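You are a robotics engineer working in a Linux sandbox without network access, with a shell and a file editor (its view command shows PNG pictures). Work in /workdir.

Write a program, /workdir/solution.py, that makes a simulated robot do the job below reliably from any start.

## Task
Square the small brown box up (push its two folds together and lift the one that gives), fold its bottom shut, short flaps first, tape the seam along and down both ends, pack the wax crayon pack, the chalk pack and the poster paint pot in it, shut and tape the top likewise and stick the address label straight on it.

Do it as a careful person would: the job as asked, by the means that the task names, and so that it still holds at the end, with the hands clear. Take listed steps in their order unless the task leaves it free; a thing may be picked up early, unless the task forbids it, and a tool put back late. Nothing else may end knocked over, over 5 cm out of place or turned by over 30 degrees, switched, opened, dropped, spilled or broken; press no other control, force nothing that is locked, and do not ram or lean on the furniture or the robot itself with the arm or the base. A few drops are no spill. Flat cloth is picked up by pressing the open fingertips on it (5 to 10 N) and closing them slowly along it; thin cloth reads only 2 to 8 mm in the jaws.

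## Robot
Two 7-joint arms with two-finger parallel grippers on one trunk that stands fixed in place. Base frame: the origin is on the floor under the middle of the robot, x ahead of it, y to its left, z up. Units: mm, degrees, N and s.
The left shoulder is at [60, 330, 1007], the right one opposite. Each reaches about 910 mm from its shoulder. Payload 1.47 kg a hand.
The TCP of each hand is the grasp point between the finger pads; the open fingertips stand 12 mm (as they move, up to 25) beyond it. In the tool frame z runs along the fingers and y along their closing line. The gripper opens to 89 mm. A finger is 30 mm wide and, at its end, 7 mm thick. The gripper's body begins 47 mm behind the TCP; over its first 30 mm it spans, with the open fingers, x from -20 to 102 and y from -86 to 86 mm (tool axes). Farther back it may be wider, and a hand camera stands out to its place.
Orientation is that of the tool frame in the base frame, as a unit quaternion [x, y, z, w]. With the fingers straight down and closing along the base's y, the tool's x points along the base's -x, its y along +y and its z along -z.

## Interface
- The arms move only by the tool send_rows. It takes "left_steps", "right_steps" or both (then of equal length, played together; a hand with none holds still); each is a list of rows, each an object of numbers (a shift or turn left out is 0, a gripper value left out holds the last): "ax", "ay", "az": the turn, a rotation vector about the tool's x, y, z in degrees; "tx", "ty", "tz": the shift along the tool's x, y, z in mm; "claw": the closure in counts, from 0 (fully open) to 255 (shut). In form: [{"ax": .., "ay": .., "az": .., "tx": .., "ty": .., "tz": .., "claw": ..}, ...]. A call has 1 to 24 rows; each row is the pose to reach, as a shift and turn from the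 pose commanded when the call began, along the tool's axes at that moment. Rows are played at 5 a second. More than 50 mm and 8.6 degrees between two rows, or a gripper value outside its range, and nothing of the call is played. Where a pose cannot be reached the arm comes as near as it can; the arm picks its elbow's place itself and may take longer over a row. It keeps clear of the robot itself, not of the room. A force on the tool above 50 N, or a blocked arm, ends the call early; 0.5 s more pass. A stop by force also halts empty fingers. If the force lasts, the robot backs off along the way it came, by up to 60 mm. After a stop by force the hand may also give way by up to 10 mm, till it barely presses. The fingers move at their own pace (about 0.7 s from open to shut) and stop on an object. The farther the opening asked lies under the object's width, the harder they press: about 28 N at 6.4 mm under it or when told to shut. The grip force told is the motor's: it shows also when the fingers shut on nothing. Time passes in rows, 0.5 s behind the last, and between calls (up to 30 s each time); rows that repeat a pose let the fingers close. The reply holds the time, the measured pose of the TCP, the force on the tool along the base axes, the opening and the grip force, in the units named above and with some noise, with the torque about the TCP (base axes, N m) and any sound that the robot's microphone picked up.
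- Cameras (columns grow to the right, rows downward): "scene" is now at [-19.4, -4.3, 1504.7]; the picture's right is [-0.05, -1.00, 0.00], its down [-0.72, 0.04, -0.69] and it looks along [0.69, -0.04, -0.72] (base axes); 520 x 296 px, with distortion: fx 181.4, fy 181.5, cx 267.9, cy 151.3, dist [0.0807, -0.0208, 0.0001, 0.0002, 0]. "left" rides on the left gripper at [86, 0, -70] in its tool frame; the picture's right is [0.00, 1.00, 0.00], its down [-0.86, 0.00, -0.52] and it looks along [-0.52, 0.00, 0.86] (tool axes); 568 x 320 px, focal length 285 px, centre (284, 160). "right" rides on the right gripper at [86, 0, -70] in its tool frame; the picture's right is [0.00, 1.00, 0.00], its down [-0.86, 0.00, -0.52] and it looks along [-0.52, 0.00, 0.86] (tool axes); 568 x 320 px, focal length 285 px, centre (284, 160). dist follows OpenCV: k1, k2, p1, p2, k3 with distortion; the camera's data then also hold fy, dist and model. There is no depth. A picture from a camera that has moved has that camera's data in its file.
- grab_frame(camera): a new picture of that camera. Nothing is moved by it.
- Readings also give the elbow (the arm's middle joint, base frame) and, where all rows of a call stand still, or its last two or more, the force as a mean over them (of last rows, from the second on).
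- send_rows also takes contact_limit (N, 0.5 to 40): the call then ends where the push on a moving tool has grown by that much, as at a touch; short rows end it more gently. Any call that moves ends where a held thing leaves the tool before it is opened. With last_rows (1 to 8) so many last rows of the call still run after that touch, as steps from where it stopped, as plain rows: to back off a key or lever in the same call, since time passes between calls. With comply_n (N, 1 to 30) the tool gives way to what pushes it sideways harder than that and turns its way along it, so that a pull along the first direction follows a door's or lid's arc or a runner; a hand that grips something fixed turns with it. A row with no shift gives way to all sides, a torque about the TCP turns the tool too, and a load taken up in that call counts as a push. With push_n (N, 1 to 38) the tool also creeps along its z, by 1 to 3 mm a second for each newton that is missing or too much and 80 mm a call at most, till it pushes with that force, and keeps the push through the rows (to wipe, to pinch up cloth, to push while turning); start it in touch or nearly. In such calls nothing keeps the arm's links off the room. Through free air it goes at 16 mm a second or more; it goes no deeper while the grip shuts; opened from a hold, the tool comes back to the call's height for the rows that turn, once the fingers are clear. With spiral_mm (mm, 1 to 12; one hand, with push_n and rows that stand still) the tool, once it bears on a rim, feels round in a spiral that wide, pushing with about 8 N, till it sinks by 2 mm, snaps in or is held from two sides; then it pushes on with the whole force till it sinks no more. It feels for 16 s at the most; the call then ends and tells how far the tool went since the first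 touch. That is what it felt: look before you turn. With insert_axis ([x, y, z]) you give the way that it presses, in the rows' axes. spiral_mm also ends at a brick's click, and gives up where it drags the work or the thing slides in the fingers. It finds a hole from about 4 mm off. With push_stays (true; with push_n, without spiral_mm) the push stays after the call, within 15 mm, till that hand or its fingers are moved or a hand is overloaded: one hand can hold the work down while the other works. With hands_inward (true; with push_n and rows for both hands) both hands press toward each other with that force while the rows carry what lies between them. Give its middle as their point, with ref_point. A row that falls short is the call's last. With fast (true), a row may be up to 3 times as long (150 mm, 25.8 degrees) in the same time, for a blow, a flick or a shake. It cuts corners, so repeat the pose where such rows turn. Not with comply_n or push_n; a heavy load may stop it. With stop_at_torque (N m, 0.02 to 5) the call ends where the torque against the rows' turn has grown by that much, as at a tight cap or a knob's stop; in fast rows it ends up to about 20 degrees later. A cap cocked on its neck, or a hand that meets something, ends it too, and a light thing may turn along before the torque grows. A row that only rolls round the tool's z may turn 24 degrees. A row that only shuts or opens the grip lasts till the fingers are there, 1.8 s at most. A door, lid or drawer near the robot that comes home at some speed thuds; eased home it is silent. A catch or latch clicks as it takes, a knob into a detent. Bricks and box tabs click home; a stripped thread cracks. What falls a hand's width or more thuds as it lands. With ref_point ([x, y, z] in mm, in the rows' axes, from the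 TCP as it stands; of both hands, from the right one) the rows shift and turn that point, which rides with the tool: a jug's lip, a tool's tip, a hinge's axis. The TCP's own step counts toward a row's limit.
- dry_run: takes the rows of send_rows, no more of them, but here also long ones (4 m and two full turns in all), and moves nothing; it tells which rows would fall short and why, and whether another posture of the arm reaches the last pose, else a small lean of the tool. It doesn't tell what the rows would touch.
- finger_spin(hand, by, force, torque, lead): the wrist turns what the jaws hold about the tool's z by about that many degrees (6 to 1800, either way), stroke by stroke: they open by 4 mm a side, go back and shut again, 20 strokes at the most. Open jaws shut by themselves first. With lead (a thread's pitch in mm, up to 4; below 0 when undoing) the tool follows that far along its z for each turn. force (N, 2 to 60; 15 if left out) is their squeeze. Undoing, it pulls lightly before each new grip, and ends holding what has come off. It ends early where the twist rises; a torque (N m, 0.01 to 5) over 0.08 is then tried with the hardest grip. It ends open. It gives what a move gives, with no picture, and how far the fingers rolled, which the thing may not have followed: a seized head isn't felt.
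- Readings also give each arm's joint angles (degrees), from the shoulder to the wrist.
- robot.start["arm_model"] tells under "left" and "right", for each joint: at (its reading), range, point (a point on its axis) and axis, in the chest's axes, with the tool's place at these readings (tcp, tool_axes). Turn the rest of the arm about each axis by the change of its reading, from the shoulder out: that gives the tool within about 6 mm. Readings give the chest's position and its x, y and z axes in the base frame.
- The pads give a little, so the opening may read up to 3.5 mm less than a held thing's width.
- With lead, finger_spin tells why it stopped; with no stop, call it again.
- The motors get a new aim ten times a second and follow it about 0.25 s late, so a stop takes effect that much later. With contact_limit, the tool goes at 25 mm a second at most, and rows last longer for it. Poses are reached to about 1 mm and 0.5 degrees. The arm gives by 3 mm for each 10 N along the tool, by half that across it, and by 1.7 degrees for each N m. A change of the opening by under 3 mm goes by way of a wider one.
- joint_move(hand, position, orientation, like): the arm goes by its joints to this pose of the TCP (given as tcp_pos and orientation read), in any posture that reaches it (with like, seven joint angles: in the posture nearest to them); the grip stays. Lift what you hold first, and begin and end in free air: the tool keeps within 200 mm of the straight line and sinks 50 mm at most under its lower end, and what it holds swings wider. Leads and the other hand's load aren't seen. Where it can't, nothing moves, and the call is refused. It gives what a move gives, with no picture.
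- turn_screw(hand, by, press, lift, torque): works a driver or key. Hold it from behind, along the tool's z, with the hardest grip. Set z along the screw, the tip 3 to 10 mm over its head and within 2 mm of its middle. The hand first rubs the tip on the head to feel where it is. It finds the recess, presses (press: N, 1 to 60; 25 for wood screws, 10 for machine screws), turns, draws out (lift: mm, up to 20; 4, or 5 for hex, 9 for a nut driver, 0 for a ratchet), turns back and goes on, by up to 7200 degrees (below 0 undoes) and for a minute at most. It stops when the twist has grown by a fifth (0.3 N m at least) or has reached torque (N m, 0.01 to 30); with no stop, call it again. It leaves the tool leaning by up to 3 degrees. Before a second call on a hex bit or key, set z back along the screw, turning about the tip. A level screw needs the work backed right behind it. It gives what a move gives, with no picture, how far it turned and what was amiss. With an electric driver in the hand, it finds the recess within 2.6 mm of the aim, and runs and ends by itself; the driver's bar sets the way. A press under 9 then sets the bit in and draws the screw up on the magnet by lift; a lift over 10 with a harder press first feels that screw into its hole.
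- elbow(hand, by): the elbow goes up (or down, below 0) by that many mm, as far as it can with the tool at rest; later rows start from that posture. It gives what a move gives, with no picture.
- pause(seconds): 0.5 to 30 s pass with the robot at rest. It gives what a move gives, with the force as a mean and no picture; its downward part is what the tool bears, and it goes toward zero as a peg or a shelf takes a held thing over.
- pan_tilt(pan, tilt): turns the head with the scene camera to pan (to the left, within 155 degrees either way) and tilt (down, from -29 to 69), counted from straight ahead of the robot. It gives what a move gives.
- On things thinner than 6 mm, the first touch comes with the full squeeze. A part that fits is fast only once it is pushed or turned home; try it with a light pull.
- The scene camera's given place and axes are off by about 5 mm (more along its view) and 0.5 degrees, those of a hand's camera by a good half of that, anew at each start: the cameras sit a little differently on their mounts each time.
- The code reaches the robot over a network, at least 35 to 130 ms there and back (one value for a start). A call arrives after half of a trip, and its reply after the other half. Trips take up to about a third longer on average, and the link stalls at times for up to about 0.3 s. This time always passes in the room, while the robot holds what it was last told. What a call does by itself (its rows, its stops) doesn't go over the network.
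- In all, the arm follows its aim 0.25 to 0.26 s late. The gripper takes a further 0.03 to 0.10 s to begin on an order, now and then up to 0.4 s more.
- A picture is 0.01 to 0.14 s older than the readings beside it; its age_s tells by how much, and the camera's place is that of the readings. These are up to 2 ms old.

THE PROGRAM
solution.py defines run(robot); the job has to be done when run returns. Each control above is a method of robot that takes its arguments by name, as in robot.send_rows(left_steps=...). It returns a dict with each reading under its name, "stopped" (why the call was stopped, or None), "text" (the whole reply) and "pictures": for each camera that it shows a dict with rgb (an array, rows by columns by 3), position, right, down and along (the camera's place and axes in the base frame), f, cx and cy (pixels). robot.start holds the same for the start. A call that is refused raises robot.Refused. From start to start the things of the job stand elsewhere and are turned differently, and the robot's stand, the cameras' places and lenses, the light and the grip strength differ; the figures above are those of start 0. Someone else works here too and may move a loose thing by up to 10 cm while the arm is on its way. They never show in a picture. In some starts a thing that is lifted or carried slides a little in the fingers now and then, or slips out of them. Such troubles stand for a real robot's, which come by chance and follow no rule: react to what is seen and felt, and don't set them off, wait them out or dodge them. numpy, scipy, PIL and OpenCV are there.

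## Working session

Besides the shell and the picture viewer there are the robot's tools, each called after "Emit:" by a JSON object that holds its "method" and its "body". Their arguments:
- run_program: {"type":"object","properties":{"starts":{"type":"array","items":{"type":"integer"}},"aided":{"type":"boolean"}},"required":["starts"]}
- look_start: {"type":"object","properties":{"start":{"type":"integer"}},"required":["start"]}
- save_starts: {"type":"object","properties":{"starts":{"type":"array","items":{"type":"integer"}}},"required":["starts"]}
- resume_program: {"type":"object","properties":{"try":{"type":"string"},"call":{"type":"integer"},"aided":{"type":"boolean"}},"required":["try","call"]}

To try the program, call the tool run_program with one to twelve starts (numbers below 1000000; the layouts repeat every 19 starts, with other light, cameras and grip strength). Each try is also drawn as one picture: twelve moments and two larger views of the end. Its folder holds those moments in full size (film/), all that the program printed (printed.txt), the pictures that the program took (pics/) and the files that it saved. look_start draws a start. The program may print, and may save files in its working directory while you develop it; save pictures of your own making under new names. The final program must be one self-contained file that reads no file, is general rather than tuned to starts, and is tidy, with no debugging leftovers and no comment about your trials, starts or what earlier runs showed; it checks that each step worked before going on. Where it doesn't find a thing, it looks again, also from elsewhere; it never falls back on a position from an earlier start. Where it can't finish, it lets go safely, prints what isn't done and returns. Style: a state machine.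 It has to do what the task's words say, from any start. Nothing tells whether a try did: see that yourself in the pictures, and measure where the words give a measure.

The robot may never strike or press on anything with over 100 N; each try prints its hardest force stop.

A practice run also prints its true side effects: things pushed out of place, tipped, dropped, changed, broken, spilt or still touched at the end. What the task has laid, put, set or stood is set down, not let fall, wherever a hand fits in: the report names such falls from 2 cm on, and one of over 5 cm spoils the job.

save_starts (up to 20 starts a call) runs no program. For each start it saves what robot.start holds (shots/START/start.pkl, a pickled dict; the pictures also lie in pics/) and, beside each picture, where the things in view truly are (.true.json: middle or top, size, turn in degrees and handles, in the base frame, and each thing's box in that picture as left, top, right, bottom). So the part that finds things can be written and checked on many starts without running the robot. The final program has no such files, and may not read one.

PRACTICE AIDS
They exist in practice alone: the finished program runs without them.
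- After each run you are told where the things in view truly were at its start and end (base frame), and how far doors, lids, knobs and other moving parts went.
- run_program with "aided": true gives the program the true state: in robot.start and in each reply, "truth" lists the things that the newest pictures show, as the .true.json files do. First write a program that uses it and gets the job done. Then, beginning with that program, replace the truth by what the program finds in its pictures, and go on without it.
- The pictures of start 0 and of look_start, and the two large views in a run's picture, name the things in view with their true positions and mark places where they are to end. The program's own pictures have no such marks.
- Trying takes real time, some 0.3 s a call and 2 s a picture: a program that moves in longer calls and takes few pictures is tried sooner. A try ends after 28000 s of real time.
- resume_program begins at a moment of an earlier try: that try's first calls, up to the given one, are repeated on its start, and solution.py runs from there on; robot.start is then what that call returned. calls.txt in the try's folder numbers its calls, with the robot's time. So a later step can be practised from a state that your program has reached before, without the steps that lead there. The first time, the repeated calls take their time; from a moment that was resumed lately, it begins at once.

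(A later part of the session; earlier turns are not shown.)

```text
truly, at the start (base frame, mm): small brown box middle [642.0, -189.0, 734.0], turned -89.0 degrees; wax crayon pack middle [640.0, 253.0, 741.0], turned 77.0 degrees; small brown box inside top [598.0, -190.0, 810.0], turned -89.0 degrees; chalk pack middle [619.0, 123.0, 748.0], turned -59.0 degrees; poster paint pot middle [714.0, -24.0, 758.0], turned 130.0 degrees; address label middle [843.0, 58.0, 805.0], turned -90.0 degrees; small brown box front bottom flap middle [554.0, -191.0, 734.0], turned to 0.0 degrees (shut 90.0, open 0.0); small brown box left bottom flap middle [557.0, -155.0, 740.0], turned to 0.0 degrees (shut 90.0, open 0.0); small brown box back bottom flap middle [556.0, -340.0, 743.0], turned to 0.0 degrees (shut 90.0, open 0.0); small brown box left wall middle [642.0, -154.0, 740.0], turned to 2.0 degrees (shut 90.0, open 0.0); small brown box back wall middle [645.0, -339.0, 743.0], turned to 178.0 degrees (shut 90.0, open 0.0); small brown box left top flap middle [727.0, -153.0, 740.0], turned to 0.0 degrees (shut 90.0, open 0.0); small brown box front top flap middle [731.0, -188.0, 734.0], turned to 0.0 degrees (shut 90.0, open 0.0); small brown box back top flap middle [734.0, -337.0, 743.0], turned to 0.0 degrees (shut 90.0, open 0.0)
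truly, at the end (base frame, mm): small brown box middle [642.0, -189.0, 734.0], turned -89.0 degrees; wax crayon pack middle [640.0, 253.0, 741.0], turned 77.0 degrees; small brown box inside top [598.0, -190.0, 810.0], turned -89.0 degrees; chalk pack middle [619.0, 123.0, 748.0], turned -59.0 degrees; poster paint pot middle [714.0, -24.0, 758.0], turned 130.0 degrees; address label middle [843.0, 58.0, 805.0], turned -90.0 degrees; red tape gun middle [735.0, -565.0, 759.0], turned 10.0 degrees; small brown box right top flap middle [730.0, -373.0, 736.0], turned to -0.0 degrees (shut 90.0, open 0.0); small brown box right bottom flap middle [560.0, -375.0, 736.0], turned to -0.0 degrees (shut 90.0, open 0.0); small brown box back wall middle [645.0, -339.0, 743.0], turned to 178.0 degrees (shut 90.0, open 0.0); small brown box back top flap middle [734.0, -337.0, 743.0], turned to 0.0 degrees (shut 90.0, open 0.0); small brown box back bottom flap middle [556.0, -340.0, 743.0], turned to 0.0 degrees (shut 90.0, open 0.0); label feeder middle [844.0, 58.0, 767.0], turned -90.0 degrees; small brown box left wall middle [642.0, -154.0, 740.0], turned to 2.0 degrees (shut 90.0, open 0.0)
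truly, parts that move: small brown box front bottom flap turns from 90 (shut) to 0 (open) degrees: 0 at the start, 0 to 0 on the way, 0 at the end; small brown box left bottom flap turns from 90 (shut) to 0 (open) degrees: 0 at the start, 0 to 0 on the way, 0 at the end; small brown box back bottom flap turns from 90 (shut) to 0 (open) degrees: 0 at the start, 0 to 0 on the way, 0 at the end; small brown box left wall turns from 90 (shut) to 0 (open) degrees: 2 at the start, 2 to 2 on the way, 2 at the end; small brown box back wall turns from 90 (shut) to 0 (open) degrees: 178 at the start, 178 to 178 on the way, 178 at the end; small brown box left top flap turns from 90 (shut) to 0 (open) degrees: 0 at the start, 0 to 0 on the way, 0 at the end; small brown box front top flap turns from 90 (shut) to 0 (open) degrees: 0 at the start, 0 to 0 on the way, 0 at the end; small brown box back top flap turns from 90 (shut) to 0 (open) degrees: 0 at the start, 0 to 0 on the way, 0 at the end

start 4: the program ran to its end; ended at 14 s after 9 calls; force stops 0; side effects: none; picture: runs/010_start4/film.png
truly, at the start (base frame, mm): wax crayon pack middle [555.0, 53.0, 741.0], turned 115.0 degrees; small brown box inside top [605.0, -299.0, 810.0], turned -59.0 degrees; chalk pack middle [743.0, 209.0, 748.0], turned -41.0 degrees; poster paint pot middle [639.0, -38.0, 758.0], turned -5.0 degrees; address label middle [685.0, 70.0, 805.0], turned -91.0 degrees; small brown box left bottom flap middle [553.0, -289.0, 740.0], turned to 0.0 degrees (shut 90.0, open 0.0); small brown box front bottom flap middle [567.0, -322.0, 734.0], turned to 0.0 degrees (shut 90.0, open 0.0); small brown box back bottom flap middle [645.0, -450.0, 743.0], turned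 to 0.0 degrees (shut 90.0, open 0.0); small brown box left wall middle [625.0, -246.0, 740.0], turned to 2.0 degrees (shut 90.0, open 0.0); small brown box back wall middle [721.0, -404.0, 743.0], turned to 178.0 degrees (shut 90.0, open 0.0); small brown box left top flap middle [698.0, -202.0, 740.0], turned to 0.0 degrees (shut 90.0, open 0.0); small brown box front top flap middle [720.0, -230.0, 734.0], turned to 0.0 degrees (shut 90.0, open 0.0); small brown box back top flap middle [797.0, -358.0, 743.0], turned to 0.0 degrees (shut 90.0, open 0.0); red tape gun middle [706.0, -617.0, 759.0], turned 0.0 degrees
truly, at the end (base frame, mm): small brown box middle [644.0, -276.0, 734.0], turned -59.0 degrees; wax crayon pack middle [555.0, 53.0, 741.0], turned 115.0 degrees; small brown box inside top [605.0, -299.0, 810.0], turned -59.0 degrees; chalk pack middle [743.0, 209.0, 748.0], turned -41.0 degrees; poster paint pot middle [639.0, -38.0, 758.0], turned -5.0 degrees; address label middle [685.0, 70.0, 805.0], turned -91.0 degrees; red tape gun middle [706.0, -617.0, 759.0], turned 0.0 degrees; small brown box back bottom flap middle [645.0, -450.0, 743.0], turned to 0.0 degrees (shut 90.0, open 0.0); label feeder middle [686.0, 70.0, 767.0], turned -91.0 degrees; small brown box back wall middle [721.0, -404.0, 743.0], turned to 178.0 degrees (shut 90.0, open 0.0); small brown box back top flap middle [797.0, -358.0, 743.0], turned to 0.0 degrees (shut 90.0, open 0.0); small brown box front bottom flap middle [567.0, -322.0, 734.0], turned to 0.0 degrees (shut 90.0, open 0.0); small brown box left bottom flap middle [553.0, -289.0, 740.0], turned to 0.0 degrees (shut 90.0, open 0.0); small brown box left wall middle [625.0, -246.0, 740.0], turned to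 2.0 degrees (shut 90.0, open 0.0)
truly, parts that move: small brown box left bottom flap turns from 90 (shut) to 0 (open) degrees: 0 at the start, 0 to 0 on the way, 0 at the end; small brown box front bottom flap turns from 90 (shut) to 0 (open) degrees: 0 at the start, 0 to 0 on the way, 0 at the end; small brown box back bottom flap turns from 90 (shut) to 0 (open) degrees: 0 at the start, 0 to 0 on the way, 0 at the end; small brown box left wall turns from 90 (shut) to 0 (open) degrees: 2 at the start, 2 to 2 on the way, 2 at the end; small brown box back wall turns from 90 (shut) to 0 (open) degrees: 178 at the start, 178 to 178 on the way, 178 at the end; small brown box left top flap turns from 90 (shut) to 0 (open) degrees: 0 at the start, 0 to 0 on the way, 0 at the end; small brown box front top flap turns from 90 (shut) to 0 (open) degrees: 0 at the start, 0 to 0 on the way, 0 at the end; small brown box back top flap turns from 90 (shut) to 0 (open) degrees: 0 at the start, 0 to 0 on the way, 0 at the end

start 5: the program ran to its end; ended at 15 s after 9 calls; force stops 0; side effects: none; picture: runs/010_start5/film.png
truly, at the start (base frame, mm): wax crayon pack middle [602.0, 27.0, 741.0], turned 25.0 degrees; small brown box inside top [676.0, -171.0, 810.0], turned -122.0 degrees; chalk pack middle [625.0, 203.0, 748.0], turned -165.0 degrees; poster paint pot middle [777.0, 191.0, 758.0], turned -68.0 degrees; address label middle [797.0, 54.0, 805.0], turned -80.0 degrees; small brown box back bottom flap middle [559.0, -275.0, 743.0], turned to 0.0 degrees (shut 90.0, open 0.0); small brown box front bottom flap middle [638.0, -148.0, 734.0], turned to 0.0 degrees (shut 90.0, open 0.0); small brown box left bottom flap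 middle [660.0, -120.0, 740.0], turned to 0.0 degrees (shut 90.0, open 0.0); small yellow t-shirt middle [731.0, 560.0, 737.0]; small brown box back wall middle [635.0, -322.0, 743.0], turned to 178.0 degrees (shut 90.0, open 0.0)
truly, at the end (base frame, mm): small brown box middle [714.0, -195.0, 734.0], turned -122.0 degrees; wax crayon pack middle [602.0, 27.0, 741.0], turned 25.0 degrees; small brown box inside top [676.0, -171.0, 810.0], turned -122.0 degrees; chalk pack middle [625.0, 203.0, 748.0], turned -165.0 degrees; poster paint pot middle [777.0, 191.0, 758.0], turned -68.0 degrees; address label middle [797.0, 54.0, 805.0], turned -80.0 degrees; red tape gun middle [753.0, -559.0, 759.0], turned 21.0 degrees; small brown box right top flap middle [688.0, -397.0, 736.0], turned to -0.0 degrees (shut 90.0, open 0.0); small brown box back top flap middle [710.0, -369.0, 743.0], turned to 0.0 degrees (shut 90.0, open 0.0); label feeder middle [798.0, 54.0, 767.0], turned -80.0 degrees; small brown box back wall middle [635.0, -322.0, 743.0], turned to 178.0 degrees (shut 90.0, open 0.0); small brown box back bottom flap middle [559.0, -275.0, 743.0], turned to 0.0 degrees (shut 90.0, open 0.0); small brown box left bottom flap middle [660.0, -120.0, 740.0], turned to 0.0 degrees (shut 90.0, open 0.0); small brown box front bottom flap middle [638.0, -148.0, 734.0], turned to 0.0 degrees (shut 90.0, open 0.0)
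truly, parts that move: small brown box back bottom flap turns from 90 (shut) to 0 (open) degrees: 0 at the start, 0 to 0 on the way, 0 at the end; small brown box front bottom flap turns from 90 (shut) to 0 (open) degrees: 0 at the start, 0 to 0 on the way, 0 at the end; small brown box left bottom flap turns from 90 (shut) to 0 (open) degrees: 0 at the start, 0 to 0 on the way, 0 at the end; small brown box back wall turns from 90 (shut) to 0 (open) degrees: 178 at the start, 178 to 178 on the way, 178 at the end; small brown box back top flap turns from 90 (shut) to 0 (open) degrees: 0 at the start, 0 to 0 on the way, 0 at the end; small brown box right top flap turns from 90 (shut) to 0 (open) degrees: -0 at the start, -0 to -0 on the way, -0 at the end

start 6: the program ran to its end; ended at 12 s after 9 calls; force stops 0; side effects: none; picture: runs/010_start6/film.png
truly, at the start (base frame, mm): small brown box middle [650.0, -237.0, 734.0], turned -88.0 degrees; wax crayon pack middle [640.0, 20.0, 741.0], turned -79.0 degrees; small brown box inside top [605.0, -238.0, 810.0], turned -88.0 degrees; chalk pack middle [605.0, 132.0, 748.0], turned -140.0 degrees; poster paint pot middle [592.0, 230.0, 758.0], turned -124.0 degrees; address label middle [803.0, 42.0, 805.0], turned -78.0 degrees; small brown box left bottom flap middle [564.0, -205.0, 740.0], turned to 0.0 degrees (shut 90.0, open 0.0); small brown box front bottom flap middle [561.0, -240.0, 734.0], turned to 0.0 degrees (shut 90.0, open 0.0); label feeder middle [804.0, 43.0, 767.0], turned -78.0 degrees; small brown box back bottom flap middle [566.0, -390.0, 743.0], turned to 0.0 degrees (shut 90.0, open 0.0); small brown box left wall middle [649.0, -202.0, 740.0], turned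 to 2.0 degrees (shut 90.0, open 0.0); small brown box back wall middle [655.0, -387.0, 743.0], turned to 178.0 degrees (shut 90.0, open 0.0); small brown box left top flap middle [734.0, -199.0, 740.0], turned to 0.0 degrees (shut 90.0, open 0.0)
truly, at the end (base frame, mm): small brown box middle [650.0, -237.0, 734.0], turned -88.0 degrees; wax crayon pack middle [640.0, 20.0, 741.0], turned -79.0 degrees; small brown box inside top [605.0, -238.0, 810.0], turned -88.0 degrees; chalk pack middle [605.0, 132.0, 748.0], turned -140.0 degrees; poster paint pot middle [592.0, 230.0, 758.0], turned -124.0 degrees; address label middle [803.0, 42.0, 805.0], turned -78.0 degrees; red tape gun middle [769.0, -567.0, 759.0], turned 12.0 degrees; small brown box right wall middle [657.0, -422.0, 736.0], turned to 2.0 degrees (shut 90.0, open 0.0); small brown box right bottom flap middle [572.0, -425.0, 736.0], turned to -0.0 degrees (shut 90.0, open 0.0); small brown box right top flap middle [741.0, -419.0, 736.0], turned to -0.0 degrees (shut 90.0, open 0.0); small brown box back wall middle [655.0, -387.0, 743.0], turned to 178.0 degrees (shut 90.0, open 0.0); small brown box back bottom flap middle [566.0, -390.0, 743.0], turned to 0.0 degrees (shut 90.0, open 0.0); small brown box back top flap middle [744.0, -384.0, 743.0], turned to 0.0 degrees (shut 90.0, open 0.0); label feeder middle [804.0, 43.0, 767.0], turned -78.0 degrees
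truly, parts that move: small brown box left bottom flap turns from 90 (shut) to 0 (open) degrees: 0 at the start, 0 to 0 on the way, 0 at the end; small brown box front bottom flap turns from 90 (shut) to 0 (open) degrees: 0 at the start, 0 to 0 on the way, 0 at the end; small brown box back bottom flap turns from 90 (shut) to 0 (open) degrees: 0 at the start, 0 to 0 on the way, 0 at the end; small brown box left wall turns from 90 (shut) to 0 (open) degrees: 2 at the start, 2 to 2 on the way, 2 at the end; small brown box back wall turns from 90 (shut) to 0 (open) degrees: 178 at the start, 178 to 178 on the way, 178 at the end; small brown box left top flap turns from 90 (shut) to 0 (open) degrees: 0 at the start, 0 to 0 on the way, 0 at the end; small brown box back top flap turns from 90 (shut) to 0 (open) degrees: 0 at the start, 0 to 0 on the way, 0 at the end; small brown box front top flap turns from 90 (shut) to 0 (open) degrees: 0 at the start, 0 to 0 on the way, 0 at the end

start 7: the program ran to its end; ended at 13 s after 9 calls; force stops 0; side effects: none; picture: runs/010_start7/film.png
truly, at the start (base frame, mm): small brown box middle [664.0, -192.0, 734.0], turned -80.0 degrees; wax crayon pack middle [692.0, 10.0, 741.0], turned -84.0 degrees; small brown box inside top [620.0, -199.0, 810.0], turned -80.0 degrees; chalk pack middle [654.0, 100.0, 748.0], turned 76.0 degrees; poster paint pot middle [763.0, 204.0, 758.0], turned 111.0 degrees; address label middle [875.0, 45.0, 805.0], turned -94.0 degrees; small brown box left bottom flap middle [575.0, -172.0, 740.0], turned to 0.0 degrees (shut 90.0, open 0.0); small brown box front bottom flap middle [577.0, -207.0, 734.0], turned to 0.0 degrees (shut 90.0, open 0.0); small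 brown box back bottom flap middle [603.0, -355.0, 743.0], turned to 0.0 degrees (shut 90.0, open 0.0); small brown box left wall middle [658.0, -157.0, 740.0], turned to 2.0 degrees (shut 90.0, open 0.0); small brown box back wall middle [690.0, -339.0, 743.0], turned to 178.0 degrees (shut 90.0, open 0.0)
truly, at the end (base frame, mm): small brown box middle [664.0, -192.0, 734.0], turned -80.0 degrees; wax crayon pack middle [692.0, 10.0, 741.0], turned -84.0 degrees; small brown box inside top [620.0, -199.0, 810.0], turned -80.0 degrees; chalk pack middle [654.0, 100.0, 748.0], turned 76.0 degrees; poster paint pot middle [763.0, 204.0, 758.0], turned 111.0 degrees; address label middle [875.0, 45.0, 805.0], turned -94.0 degrees; red tape gun middle [779.0, -549.0, 759.0], turned 20.0 degrees; small brown box right bottom flap middle [613.0, -388.0, 736.0], turned to -0.0 degrees (shut 90.0, open 0.0); small brown box right wall middle [696.0, -374.0, 736.0], turned to 2.0 degrees (shut 90.0, open 0.0); small brown box back bottom flap middle [603.0, -355.0, 743.0], turned to 0.0 degrees (shut 90.0, open 0.0); small brown box back wall middle [690.0, -339.0, 743.0], turned to 178.0 degrees (shut 90.0, open 0.0); small brown box right top flap middle [780.0, -359.0, 736.0], turned to -0.0 degrees (shut 90.0, open 0.0); small brown box back top flap middle [778.0, -324.0, 743.0], turned to 0.0 degrees (shut 90.0, open 0.0); label feeder middle [876.0, 45.0, 767.0], turned -94.0 degrees; small brown box left wall middle [658.0, -157.0, 740.0], turned to 2.0 degrees (shut 90.0, open 0.0); small brown box left top flap middle [742.0, -142.0, 740.0], turned to 0.0 degrees (shut 90.0, open 0.0)
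truly, parts that move: small brown box left bottom flap turns from 90 (shut) to 0 (open) degrees: 0 at the start, 0 to 0 on the way, 0 at the end; small brown box front bottom flap turns from 90 (shut) to 0 (open) degrees: 0 at the start, 0 to 0 on the way, 0 at the end; small brown box back bottom flap turns from 90 (shut) to 0 (open) degrees: 0 at the start, 0 to 0 on the way, 0 at the end; small brown box left wall turns from 90 (shut) to 0 (open) degrees: 2 at the start, 2 to 2 on the way, 2 at the end; small brown box back wall turns from 90 (shut) to 0 (open) degrees: 178 at the start, 178 to 178 on the way, 178 at the end; small brown box back top flap turns from 90 (shut) to 0 (open) degrees: 0 at the start, 0 to 0 on the way, 0 at the end; small brown box left top flap turns from 90 (shut) to 0 (open) degrees: 0 at the start, 0 to 0 on the way, 0 at the end; small brown box right bottom flap turns from 90 (shut) to 0 (open) degrees: -0 at the start, -0 to -0 on the way, -0 at the end

start 8: the program ran to its end; ended at 12 s after 9 calls; force stops 0; side effects: none; picture: runs/010_start8/film.png
truly, at the start (base frame, mm): small brown box middle [676.0, -198.0, 734.0], turned -99.0 degrees; wax crayon pack middle [585.0, 63.0, 741.0], turned 53.0 degrees; small brown box inside top [632.0, -191.0, 810.0], turned -99.0 degrees; chalk pack middle [708.0, 87.0, 748.0], turned 180.0 degrees; poster paint pot middle [683.0, 223.0, 758.0], turned 171.0 degrees; address label middle [838.0, 50.0, 805.0], turned -92.0 degrees; small brown box back bottom flap middle [565.0, -332.0, 743.0], turned to 0.0 degrees (shut 90.0, open 0.0); small brown box front bottom flap middle [588.0, -184.0, 734.0], turned to 0.0 degrees (shut 90.0, open 0.0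); small brown box left bottom flap middle [598.0, -150.0, 740.0], turned to 0.0 degrees (shut 90.0, open 0.0); small brown box back wall middle [652.0, -346.0, 743.0], turned to 178.0 degrees (shut 90.0, open 0.0); small brown box left wall middle [681.0, -164.0, 740.0], turned to 2.0 degrees (shut 90.0, open 0.0)
truly, at the end (base frame, mm): small brown box middle [676.0, -198.0, 734.0], turned -99.0 degrees; wax crayon pack middle [585.0, 63.0, 741.0], turned 53.0 degrees; small brown box inside top [632.0, -191.0, 810.0], turned -99.0 degrees; chalk pack middle [708.0, 87.0, 748.0], turned 180.0 degrees; poster paint pot middle [683.0, 223.0, 758.0], turned 171.0 degrees; address label middle [838.0, 50.0, 805.0], turned -92.0 degrees; red tape gun middle [764.0, -553.0, 759.0], turned 12.0 degrees; small brown box right wall middle [647.0, -381.0, 736.0], turned to 2.0 degrees (shut 90.0, open 0.0); small brown box right top flap middle [731.0, -394.0, 736.0], turned to -0.0 degrees (shut 90.0, open 0.0); small brown box back wall middle [652.0, -346.0, 743.0], turned to 178.0 degrees (shut 90.0, open 0.0); small brown box back top flap middle [740.0, -360.0, 743.0], turned to 0.0 degrees (shut 90.0, open 0.0); small brown box right bottom flap middle [563.0, -368.0, 736.0], turned to -0.0 degrees (shut 90.0, open 0.0); small brown box back bottom flap middle [565.0, -332.0, 743.0], turned to 0.0 degrees (shut 90.0, open 0.0); label feeder middle [839.0, 50.0, 767.0], turned -92.0 degrees; small brown box left bottom flap middle [598.0, -150.0, 740.0], turned to 0.0 degrees (shut 90.0, open 0.0)
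truly, parts that move: small brown box back bottom flap turns from 90 (shut) to 0 (open) degrees: 0 at the start, 0 to 0 on the way, 0 at the end; small brown box front bottom flap turns from 90 (shut) to 0 (open) degrees: 0 at the start, 0 to 0 on the way, 0 at the end; small brown box left bottom flap turns from 90 (shut) to 0 (open) degrees: 0 at the start, 0 to 0 on the way, 0 at the end; small brown box back wall turns from 90 (shut) to 0 (open) degrees: 178 at the start, 178 to 178 on the way, 178 at the end; small brown box left wall turns from 90 (shut) to 0 (open) degrees: 2 at the start, 2 to 2 on the way, 2 at the end; small brown box back top flap turns from 90 (shut) to 0 (open) degrees: 0 at the start, 0 to 0 on the way, 0 at the end; small brown box right wall turns from 90 (shut) to 0 (open) degrees: 2 at the start, 2 to 2 on the way, 2 at the end; small brown box right top flap turns from 90 (shut) to 0 (open) degrees: -0 at the start, -0 to -0 on the way, -0 at the end

start 9: the program ran to its end; ended at 14 s after 9 calls; force stops 0; side effects: none; picture: runs/010_start9/film.png
truly, at the start (base frame, mm): wax crayon pack middle [599.0, -77.0, 741.0], turned -131.0 degrees; small brown box inside top [599.0, -285.0, 810.0], turned -103.0 degrees; chalk pack middle [576.0, 17.0, 748.0], turned -90.0 degrees; poster paint pot middle [671.0, 133.0, 758.0], turned 75.0 degrees; address label middle [847.0, -72.0, 805.0], turned -122.0 degrees; small brown box back bottom flap middle [522.0, -421.0, 743.0], turned to 0.0 degrees (shut 90.0, open 0.0); small brown box back wall middle [608.0, -441.0, 743.0], turned to 178.0 degrees (shut 90.0, open 0.0); small brown box front bottom flap middle [556.0, -275.0, 734.0], turned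 to 0.0 degrees (shut 90.0, open 0.0); small brown box left bottom flap middle [568.0, -242.0, 740.0], turned to 0.0 degrees (shut 90.0, open 0.0); small brown box back top flap middle [695.0, -462.0, 743.0], turned to 0.0 degrees (shut 90.0, open 0.0); small brown box left wall middle [651.0, -261.0, 740.0], turned to 2.0 degrees (shut 90.0, open 0.0); small brown box front top flap middle [729.0, -316.0, 734.0], turned to 0.0 degrees (shut 90.0, open 0.0); small brown box left top flap middle [734.0, -281.0, 740.0], turned to 0.0 degrees (shut 90.0, open 0.0)
truly, at the end (base frame, mm): small brown box middle [643.0, -295.0, 734.0], turned -103.0 degrees; wax crayon pack middle [599.0, -77.0, 741.0], turned -131.0 degrees; small brown box inside top [599.0, -285.0, 810.0], turned -103.0 degrees; chalk pack middle [576.0, 17.0, 748.0], turned -90.0 degrees; poster paint pot middle [671.0, 133.0, 758.0], turned 75.0 degrees; address label middle [847.0, -72.0, 805.0], turned -122.0 degrees; small brown box back top flap middle [695.0, -462.0, 743.0], turned to 0.0 degrees (shut 90.0, open 0.0); red tape gun middle [785.0, -664.0, 759.0], turned 21.0 degrees; small brown box back wall middle [608.0, -441.0, 743.0], turned to 178.0 degrees (shut 90.0, open 0.0); small brown box back bottom flap middle [522.0, -421.0, 743.0], turned to 0.0 degrees (shut 90.0, open 0.0); small brown box front top flap middle [729.0, -316.0, 734.0], turned to 0.0 degrees (shut 90.0, open 0.0); small brown box left top flap middle [734.0, -281.0, 740.0], turned to 0.0 degrees (shut 90.0, open 0.0); small brown box left wall middle [651.0, -261.0, 740.0], turned to 2.0 degrees (shut 90.0, open 0.0); small brown box front bottom flap middle [556.0, -275.0, 734.0], turned to 0.0 degrees (shut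 90.0, open 0.0); label feeder middle [848.0, -73.0, 767.0], turned -122.0 degrees; small brown box left bottom flap middle [568.0, -242.0, 740.0], turned to 0.0 degrees (shut 90.0, open 0.0)
truly, parts that move: small brown box back bottom flap turns from 90 (shut) to 0 (open) degrees: 0 at the start, 0 to 0 on the way, 0 at the end; small brown box back wall turns from 90 (shut) to 0 (open) degrees: 178 at the start, 178 to 178 on the way, 178 at the end; small brown box front bottom flap turns from 90 (shut) to 0 (open) degrees: 0 at the start, 0 to 0 on the way, 0 at the end; small brown box left bottom flap turns from 90 (shut) to 0 (open) degrees: 0 at the start, 0 to 0 on the way, 0 at the end; small brown box back top flap turns from 90 (shut) to 0 (open) degrees: 0 at the start, 0 to 0 on the way, 0 at the end; small brown box left wall turns from 90 (shut) to 0 (open) degrees: 2 at the start, 2 to 2 on the way, 2 at the end; small brown box front top flap turns from 90 (shut) to 0 (open) degrees: 0 at the start, 0 to 0 on the way, 0 at the end; small brown box left top flap turns from 90 (shut) to 0 (open) degrees: 0 at the start, 0 to 0 on the way, 0 at the end

start 10: the program ran to its end; ended at 14 s after 9 calls; force stops 0; side effects: none; picture: runs/010_start10/film.png
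truly, at the start (base frame, mm): small brown box middle [673.0, -185.0, 734.0], turned -90.0 degrees; wax crayon pack middle [663.0, 132.0, 741.0], turned -177.0 degrees; small brown box inside top [628.0, -185.0, 810.0], turned -90.0 degrees; chalk pack middle [573.0, 219.0, 748.0], turned -21.0 degrees; poster paint pot middle [577.0, 93.0, 758.0], turned -10.0 degrees; address label middle [803.0, 40.0, 805.0], turned -90.0 degrees; small brown box front bottom flap middle [584.0, -185.0, 734.0], turned to 0.0 degrees (shut 90.0, open 0.0); small brown box left bottom flap middle [588.0, -150.0, 740.0], turned to 0.0 degrees (shut 90.0, open 0.0); small brown box back bottom flap middle [584.0, -335.0, 743.0], turned to 0.0 degrees (shut 90.0, open 0.0); small brown box left wall middle [673.0, -150.0, 740.0], turned to 2.0 degrees (shut 90.0, open 0.0); small brown box back wall middle [673.0, -335.0, 743.0], turned to 178.0 degrees (shut 90.0, open 0.0); small brown box left top flap middle [758.0, -150.0, 740.0], turned to 0.0 degrees (shut 90.0, open 0.0); small brown box front top flap middle [762.0, -185.0, 734.0], turned to 0.0 degrees (shut 90.0, open 0.0); small brown box back top flap middle [762.0, -335.0, 743.0], turned to 0.0 degrees (shut 90.0, open 0.0); label feeder middle [804.0, 40.0, 767.0], turned -90.0 degrees; red tape gun middle [707.0, -551.0, 759.0], turned 10.0 degrees
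truly, at the end (base frame, mm): small brown box middle [673.0, -185.0, 734.0], turned -90.0 degrees; wax crayon pack middle [663.0, 132.0, 741.0], turned -177.0 degrees; small brown box inside top [628.0, -185.0, 810.0], turned -90.0 degrees; chalk pack middle [573.0, 219.0, 748.0], turned -21.0 degrees; poster paint pot middle [577.0, 93.0, 758.0], turned -10.0 degrees; address label middle [803.0, 40.0, 805.0], turned -90.0 degrees; red tape gun middle [707.0, -551.0, 759.0], turned 10.0 degrees; small brown box right wall middle [673.0, -371.0, 736.0], turned to 2.0 degrees (shut 90.0, open 0.0); small brown box right top flap middle [758.0, -370.0, 736.0], turned to -0.0 degrees (shut 90.0, open 0.0); small brown box back wall middle [673.0, -335.0, 743.0], turned to 178.0 degrees (shut 90.0, open 0.0); label feeder middle [804.0, 40.0, 767.0], turned -90.0 degrees; small brown box back bottom flap middle [584.0, -335.0, 743.0], turned to 0.0 degrees (shut 90.0, open 0.0); small brown box back top flap middle [762.0, -335.0, 743.0], turned to 0.0 degrees (shut 90.0, open 0.0); small brown box left bottom flap middle [588.0, -150.0, 740.0], turned to 0.0 degrees (shut 90.0, open 0.0); small brown box left wall middle [673.0, -150.0, 740.0], turned to 2.0 degrees (shut 90.0, open 0.0)
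truly, parts that move: small brown box front bottom flap turns from 90 (shut) to 0 (open) degrees: 0 at the start, 0 to 0 on the way, 0 at the end; small brown box left bottom flap turns from 90 (shut) to 0 (open) degrees: 0 at the start, 0 to 0 on the way, 0 at the end; small brown box back bottom flap turns from 90 (shut) to 0 (open) degrees: 0 at the start, 0 to 0 on the way, 0 at the end; small brown box left wall turns from 90 (shut) to 0 (open) degrees: 2 at the start, 2 to 2 on the way, 2 at the end; small brown box back wall turns from 90 (shut) to 0 (open) degrees: 178 at the start, 178 to 178 on the way, 178 at the end; small brown box left top flap turns from 90 (shut) to 0 (open) degrees: 0 at the start, 0 to 0 on the way, 0 at the end; small brown box front top flap turns from 90 (shut) to 0 (open) degrees: 0 at the start, 0 to 0 on the way, 0 at the end; small brown box back top flap turns from 90 (shut) to 0 (open) degrees: 0 at the start, 0 to 0 on the way, 0 at the end

start 11: the program ran to its end; ended at 15 s after 9 calls; force stops 0; side effects: none; picture: runs/010_start11/film.png
truly, at the start (base frame, mm): wax crayon pack middle [596.0, -10.0, 741.0], turned -16.0 degrees; small brown box inside top [585.0, -286.0, 810.0], turned -90.0 degrees; chalk pack middle [814.0, 188.0, 748.0], turned 86.0 degrees; poster paint pot middle [598.0, 110.0, 758.0], turned 116.0 degrees; address label middle [784.0, 43.0, 805.0], turned -103.0 degrees; small brown box left bottom flap middle [545.0, -251.0, 740.0], turned to 0.0 degrees (shut 90.0, open 0.0); small yellow t-shirt middle [731.0, 510.0, 737.0]; small brown box front bottom flap middle [541.0, -286.0, 734.0], turned to 0.0 degrees (shut 90.0, open 0.0); small brown box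 back bottom flap middle [541.0, -436.0, 743.0], turned to 0.0 degrees (shut 90.0, open 0.0); small brown box left wall middle [630.0, -251.0, 740.0], turned to 2.0 degrees (shut 90.0, open 0.0); folded yellow t-shirt middle [721.0, 867.0, 761.0], turned -89.0 degrees; folded yellow t-shirt middle [720.0, 870.0, 740.0], turned -91.0 degrees; small brown box back wall middle [630.0, -436.0, 743.0], turned to 178.0 degrees (shut 90.0, open 0.0)
truly, at the end (base frame, mm): small brown box middle [630.0, -286.0, 734.0], turned -90.0 degrees; wax crayon pack middle [596.0, -10.0, 741.0], turned -16.0 degrees; small brown box inside top [585.0, -286.0, 810.0], turned -90.0 degrees; chalk pack middle [814.0, 188.0, 748.0], turned 86.0 degrees; poster paint pot middle [598.0, 110.0, 758.0], turned 116.0 degrees; address label middle [784.0, 43.0, 805.0], turned -103.0 degrees; red tape gun middle [710.0, -622.0, 759.0], turned 6.0 degrees; small brown box right wall middle [630.0, -471.0, 736.0], turned to 2.0 degrees (shut 90.0, open 0.0); small brown box back wall middle [630.0, -436.0, 743.0], turned to 178.0 degrees (shut 90.0, open 0.0); small brown box back top flap middle [719.0, -436.0, 743.0], turned to 0.0 degrees (shut 90.0, open 0.0); small brown box right bottom flap middle [545.0, -471.0, 736.0], turned to -0.0 degrees (shut 90.0, open 0.0); small brown box back bottom flap middle [541.0, -436.0, 743.0], turned to 0.0 degrees (shut 90.0, open 0.0); label feeder middle [785.0, 43.0, 767.0], turned -103.0 degrees; small brown box front top flap middle [719.0, -286.0, 734.0], turned to 0.0 degrees (shut 90.0, open 0.0); small brown box front bottom flap middle [541.0, -286.0, 734.0], turned to 0.0 degrees (shut 90.0, open 0.0); small brown box left wall middle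 [630.0, -251.0, 740.0], turned to 2.0 degrees (shut 90.0, open 0.0)
truly, parts that move: small brown box left bottom flap turns from 90 (shut) to 0 (open) degrees: 0 at the start, 0 to 0 on the way, 0 at the end; small brown box front bottom flap turns from 90 (shut) to 0 (open) degrees: 0 at the start, 0 to 0 on the way, 0 at the end; small brown box back bottom flap turns from 90 (shut) to 0 (open) degrees: 0 at the start, 0 to 0 on the way, 0 at the end; small brown box left wall turns from 90 (shut) to 0 (open) degrees: 2 at the start, 2 to 2 on the way, 2 at the end; small brown box back wall turns from 90 (shut) to 0 (open) degrees: 178 at the start, 178 to 178 on the way, 178 at the end; small brown box back top flap turns from 90 (shut) to 0 (open) degrees: 0 at the start, 0 to 0 on the way, 0 at the end; small brown box front top flap turns from 90 (shut) to 0 (open) degrees: 0 at the start, 0 to 0 on the way, 0 at the end; small brown box left top flap turns from 90 (shut) to 0 (open) degrees: 0 at the start, 0 to 0 on the way, 0 at the end
```

```bash
cd /workdir; ls; ls runs | tail -30; cat dev/explore_lib.py; cat dev/e6.py; cat dev/vis.py; cat dev/mont.py
```

```text
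all_scene.png
dev
m.png
m2.png
pics
runs
shots
solution.py
start0
002_start1
003_start16
004_start16
005_start16
006_start16
007_start16
008_start16
009_start16
010_start0
010_start1
010_start10
010_start11
010_start2
010_start3
010_start4
010_start5
010_start6
010_start7
010_start8
010_start9
import numpy as np, cv2, pickle, time
from scipy.spatial.transform import Rotation as Rot, Slerp
np.set_printoptions(precision=1, suppress=True, linewidth=160)
def unit(v):
    v=np.asarray(v,float); return v/np.linalg.norm(v)
def rot(axis,deg): return Rot.from_rotvec(unit(axis)*np.radians(deg)).as_matrix()
X,Y,Z=np.eye(3)
def frame(z,y=None,x=None):
    z=unit(z)
    if y is not None:
        y=unit(np.asarray(y,float)-z*np.dot(y,z)); x=np.cross(y,z)
    else:
        x=unit(np.asarray(x,float)-z*np.dot(x,z)); y=np.cross(z,x)
    return np.column_stack([x,y,z])
DOWN=frame(-Z,Y)
class Bot:
    def __init__(s,robot):
        s.r=robot; s.last=robot.start; s.cmd={}
        for h in('left','right'): s.cmd[h]=s.meas(h)
        s.n=0
    def meas(s,h):
        return np.array(s.last[h+'_tcp_pos'],float),Rot.from_quat(s.last[h+'_orientation']).as_matrix()
    def force(s,h): return np.array(s.last[h+'_contact_force'])
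    def take(s,r):
        s.last={**s.last,**r}; return r
    def rows(s,h,poses,claw=None):
        p0,R0=s.cmd[h]; out=[]
        for i,(p,R) in enumerate(poses):
            t=R0.T@(p-p0); a=Rot.from_matrix(R0.T@R).as_rotvec(degrees=True)
            d=dict(tx=t[0],ty=t[1],tz=t[2],ax=a[0],ay=a[1],az=a[2])
            d={k:float(v) for k,v in d.items()}
            if claw is not None: d['claw']=claw
            out.append(d)
        return out
    def play(s,paths,claw={},**kw):
        n=len(next(iter(paths.values())))
        for i in range(0,n,24):
            a={h+'_steps':s.rows(h,P[i:i+24],claw.get(h)) for h,P in paths.items()}
            r=s.take(s.r.send_rows(**a,**kw))
            for h,P in paths.items():
                s.cmd[h]=P[i:i+24][-1]
                if r['stopped'] or np.linalg.norm(s.meas(h)[0]-s.cmd[h][0])>12 or 'push_n' in kw or 'comply_n' in kw: s.cmd[h]=s.meas(h)
                if np.linalg.norm(s.meas(h)[0]-P[i:i+24][-1][0])>25 and not r['stopped']: print('SHORT',h,[l for l in r['text'].split('\n') if 'row' in l]); return r
            if r['stopped']:
                print('STOP',r['stopped']); return r
        return r
    def go(s,step=45,turn=8,claw={},**kw):
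        goals={h:kw.pop(h) for h in('left','right') if h in kw}
        n=1
        for h,(p,R) in goals.items():
            p0,R0=s.cmd[h]
            n=max(n,int(np.ceil(np.linalg.norm(p-p0)/step)),int(np.ceil(Rot.from_matrix(R0.T@R).magnitude()*57.3/turn)))
        paths={}
        for h,(p,R) in goals.items():
            p0,R0=s.cmd[h]; rv=Rot.from_matrix(R0.T@R).as_rotvec()
            paths[h]=[(p0+(np.asarray(p,float)-p0)*k/n,R0@Rot.from_rotvec(rv*k/n).as_matrix()) for k in range(1,n+1)]
        return s.play(paths,claw,**kw)
    def grip(s,**claw):
        return s.play({h:[s.cmd[h]] for h in claw},claw)
    def snap(s,cam,name=None):
        r=s.take(s.r.grab_frame(camera=cam)); p=r['pictures'][cam]
        if name:
            cv2.imwrite(f'{name}.png',p['rgb'][:,:,::-1]); pickle.dump({'pic':p,'truth':r.get('truth'),'r':{k:v for k,v in r.items() if k not in('pictures','truth')}},open(f'{name}.pkl','wb'))
        return p
    def state(s,tag=''):
        print(tag,'t=%.1f'%s.last['clock'],*[f"| {h[0]} {s.meas(h)[0]} F{s.force(h)} w{s.last[h+'_gripper_width']} g{s.last[h+'_gripper_force']}" for h in('left','right')])
CAM=np.array([86.,0,-70]); CAMR=np.column_stack([[0,1,0],[-.856,0,-.517],[-.517,0,.856]])
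def cam_pose(eye,target,right):
    a=unit(np.asarray(target,float)-eye); r=unit(np.asarray(right,float)-a*np.dot(right,a)); C=np.column_stack([r,np.cross(a,r),a])
    R=Rot.from_matrix(C@CAMR.T).as_matrix()
    return np.asarray(eye,float)-R@CAM,R
def things(r):
    t=r.get('truth'); 
    if isinstance(t,dict): t=t.get('things',t)
    return {a['name']:a for a in t}
def jmove(b,h,p,R,like=None):
    kw={} if like is None else {'like':[float(a) for a in like]}
    r=b.take(b.r.joint_move(hand=h,position=[float(a) for a in p],orientation=[float(a) for a in Rot.from_matrix(R).as_quat()],**kw))
    b.cmd[h]=b.meas(h); return r
OUT=frame(-Z,-Y)
def lean(az,tilt,roll=0):
    """fingers down, leaned by tilt toward azimuth az, camera outward, then rolled"""
    return rot(Z,az)@rot(Y,-tilt)@OUT@rot(Z,roll)
def boxstate(r):
    T=things(r); o=[]
    for n,t in T.items():
        if n=='small brown box': o.append(f"box{t['centre']} yaw{t['yaw']} tilt{t['tilt']}")
        elif 'now' in t: o.append(''.join(w[0] for w in n.split()[3:]).replace('f','F',1) if 0 else ' '.join(w[:2] for w in n.split()[3:])+'=%.0f'%t['now'])
    return '; '.join(o)
def tip(p,R,d=25): return (np.asarray(p,float)-R[:,2]*d,R)
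def gunstate(r):
    T=things(r)
    return [ {k:v for k,v in t.items() if k not in('box','foot_top_z')} for n,t in T.items() if 'tape' in n]
def wrench(b,h):
    r=b.take(b.r.pause(seconds=1)); print('   F',b.force(h),'T',r[h+'_torque'],'w',r[h+'_gripper_width'],r[h+'_gripper_force'])
def smooth(b,h,p,R,step=20,turn=5,**kw):
    p0,R0=b.cmd[h]; rv=Rot.from_matrix(R0.T@R).as_rotvec(); p=np.asarray(p,float)
    n=max(2,int(np.ceil(1.57*max(np.linalg.norm(p-p0)/step,np.linalg.norm(rv)*57.3/turn))))
    s=(1-np.cos(np.pi*np.arange(1,n+1)/n))/2
    return b.play({h:[(p0+(p-p0)*k,R0@Rot.from_rotvec(rv*k).as_matrix()) for k in s]},**kw)
GU=-178
def gp(c,az,th):
    zt=rot(Z,az)@X; w=-zt; u0=-Z; v0=np.cross(w,u0)
    t=np.radians(th); u=u0*np.cos(t)+v0*np.sin(t); v=np.cross(w,u)
    return np.asarray(c,float)+(GU*u+33*v), np.column_stack([u,-v,-w])
def gs(b):
    print('   gun',[(t['centre'],t['yaw'],t['tilt'],t.get('handles')) for t in gunstate(b.last)],'T',b.last['right_torque'], [l for l in b.last['text'].split('\n') if 'sound' in l or 'hear' in l])
def pickgun(b,roller,yaw):
    Rg=rot(Z,yaw)@OUT
    u,v=rot(Z,yaw)@X,rot(Z,yaw)@Y
    g=np.array(roller)+GU*u+33*v
    jmove(b,'right',g+[0,0,150],Rg,[0,0,0,90,0,90,0])
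    b.grip(right=140)
    b.go(right=(g+[0,0,1],Rg),step=20); b.state('down')
    b.grip(right=255)
    smooth(b,'right',g+[0,0,70],rot(u,15)@Rg,10,3); b.state(); b.snap('right','a1'); gs(b)
    smooth(b,'right',[660,-380,960],rot(u,70)@Rg,25,6); b.state(); gs(b)
def run(robot):
    b=Bot(robot)
    jmove(b,'left',[330,480,1150],OUT,[0,0,0,90,0,90,0])
    jmove(b,'right',[330,-520,1150],OUT,[0,0,0,90,0,90,0])
    b.take(robot.pan_tilt(pan=-12,tilt=48))
    b.snap('scene','sc')
    b.go(right=cam_pose([660,-400,1230],[680,-400,740],-Y),left=cam_pose([660,120,1200],[690,100,740],-Y))
    b.snap('right','r1'); b.snap('left','l1')
    b.go(right=cam_pose([690,-580,1130],[700,-590,740],-Y))
    b.snap('right','r2')
import numpy as np, cv2, pickle
np.set_printoptions(precision=1,suppress=True,linewidth=160)
def L(n): return pickle.load(open(n+'.pkl','rb'))
def proj(p,P):
    d=np.asarray(P,float)-p['position']; z=d@p['along']
    x,y=(d@p['right'])/z,(d@p['down'])/z
    if 'dist' in p:
        r=x*x+y*y; k=1+p['dist'][0]*r+p['dist'][1]*r*r; x,y=x*k,y*k
    return np.stack([p['cx']+p['f']*x,p['cy']+p['f']*y],-1)
def ray(p,u,v):
    return p['along']+p['right']*(u-p['cx'])/p['f']+p['down']*(v-p['cy'])/p['f']
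def onz(p,u,v,z):
    d=ray(p,u,v); return p['position']+d*(z-p['position'][2])/d[2]
def ortho(p,z,x0,x1,y0,y1,s):
    xs=np.arange(x1,x0,-1/s); ys=np.arange(y1,y0,-1/s)
    P=np.stack([*np.meshgrid(xs,ys,indexing='ij'),np.full((len(xs),len(ys)),z)],-1)
    uv=(proj(p,P)-.5).astype(np.float32)
    im=cv2.remap(p['rgb'][:,:,::-1],uv[...,0],uv[...,1],cv2.INTER_CUBIC)
    im=np.clip(im*1.5,0,255).astype(np.uint8)
    st=20 if s<5 else 10
    for x in range(int(np.ceil(x0/st))*st+st,int(x1),st):
        r=int((x1-x)*s); im[r,::4]=(0,255,0); cv2.putText(im,str(x),(0,r-2),0,.4,(0,255,255))
    for y in range(int(np.ceil(y0/st))*st+st,int(y1),st):
        c=int((y1-y)*s); im[::4,c]=(0,255,0); cv2.putText(im,str(y),(c,10),0,.35,(0,255,255))
    return im
import sys,cv2,numpy as np
# usage: mont.py out cols scale files... (suffix :r rotates by 180)
out,cols,sc=sys.argv[1],int(sys.argv[2]),float(sys.argv[3]); ims=[]
for f in sys.argv[4:]:
    r=f.endswith(':r'); f=f[:-2] if r else f
    im=cv2.imread(f)
    if im is None: print('missing',f); continue
    if r: im=im[::-1,::-1].copy()
    im=cv2.resize(im,(int(568*sc),int(320*sc)),interpolation=cv2.INTER_CUBIC if sc>1 else cv2.INTER_AREA)
    cv2.putText(im,f.split('/')[-1][:-4],(4,14),0,.5,(0,255,255),1); ims.append(im)
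while len(ims)%cols: ims.append(ims[0]*0)
cv2.imwrite(out,np.vstack([np.hstack(ims[i:i+cols]) for i in range(0,len(ims),cols)]))
```

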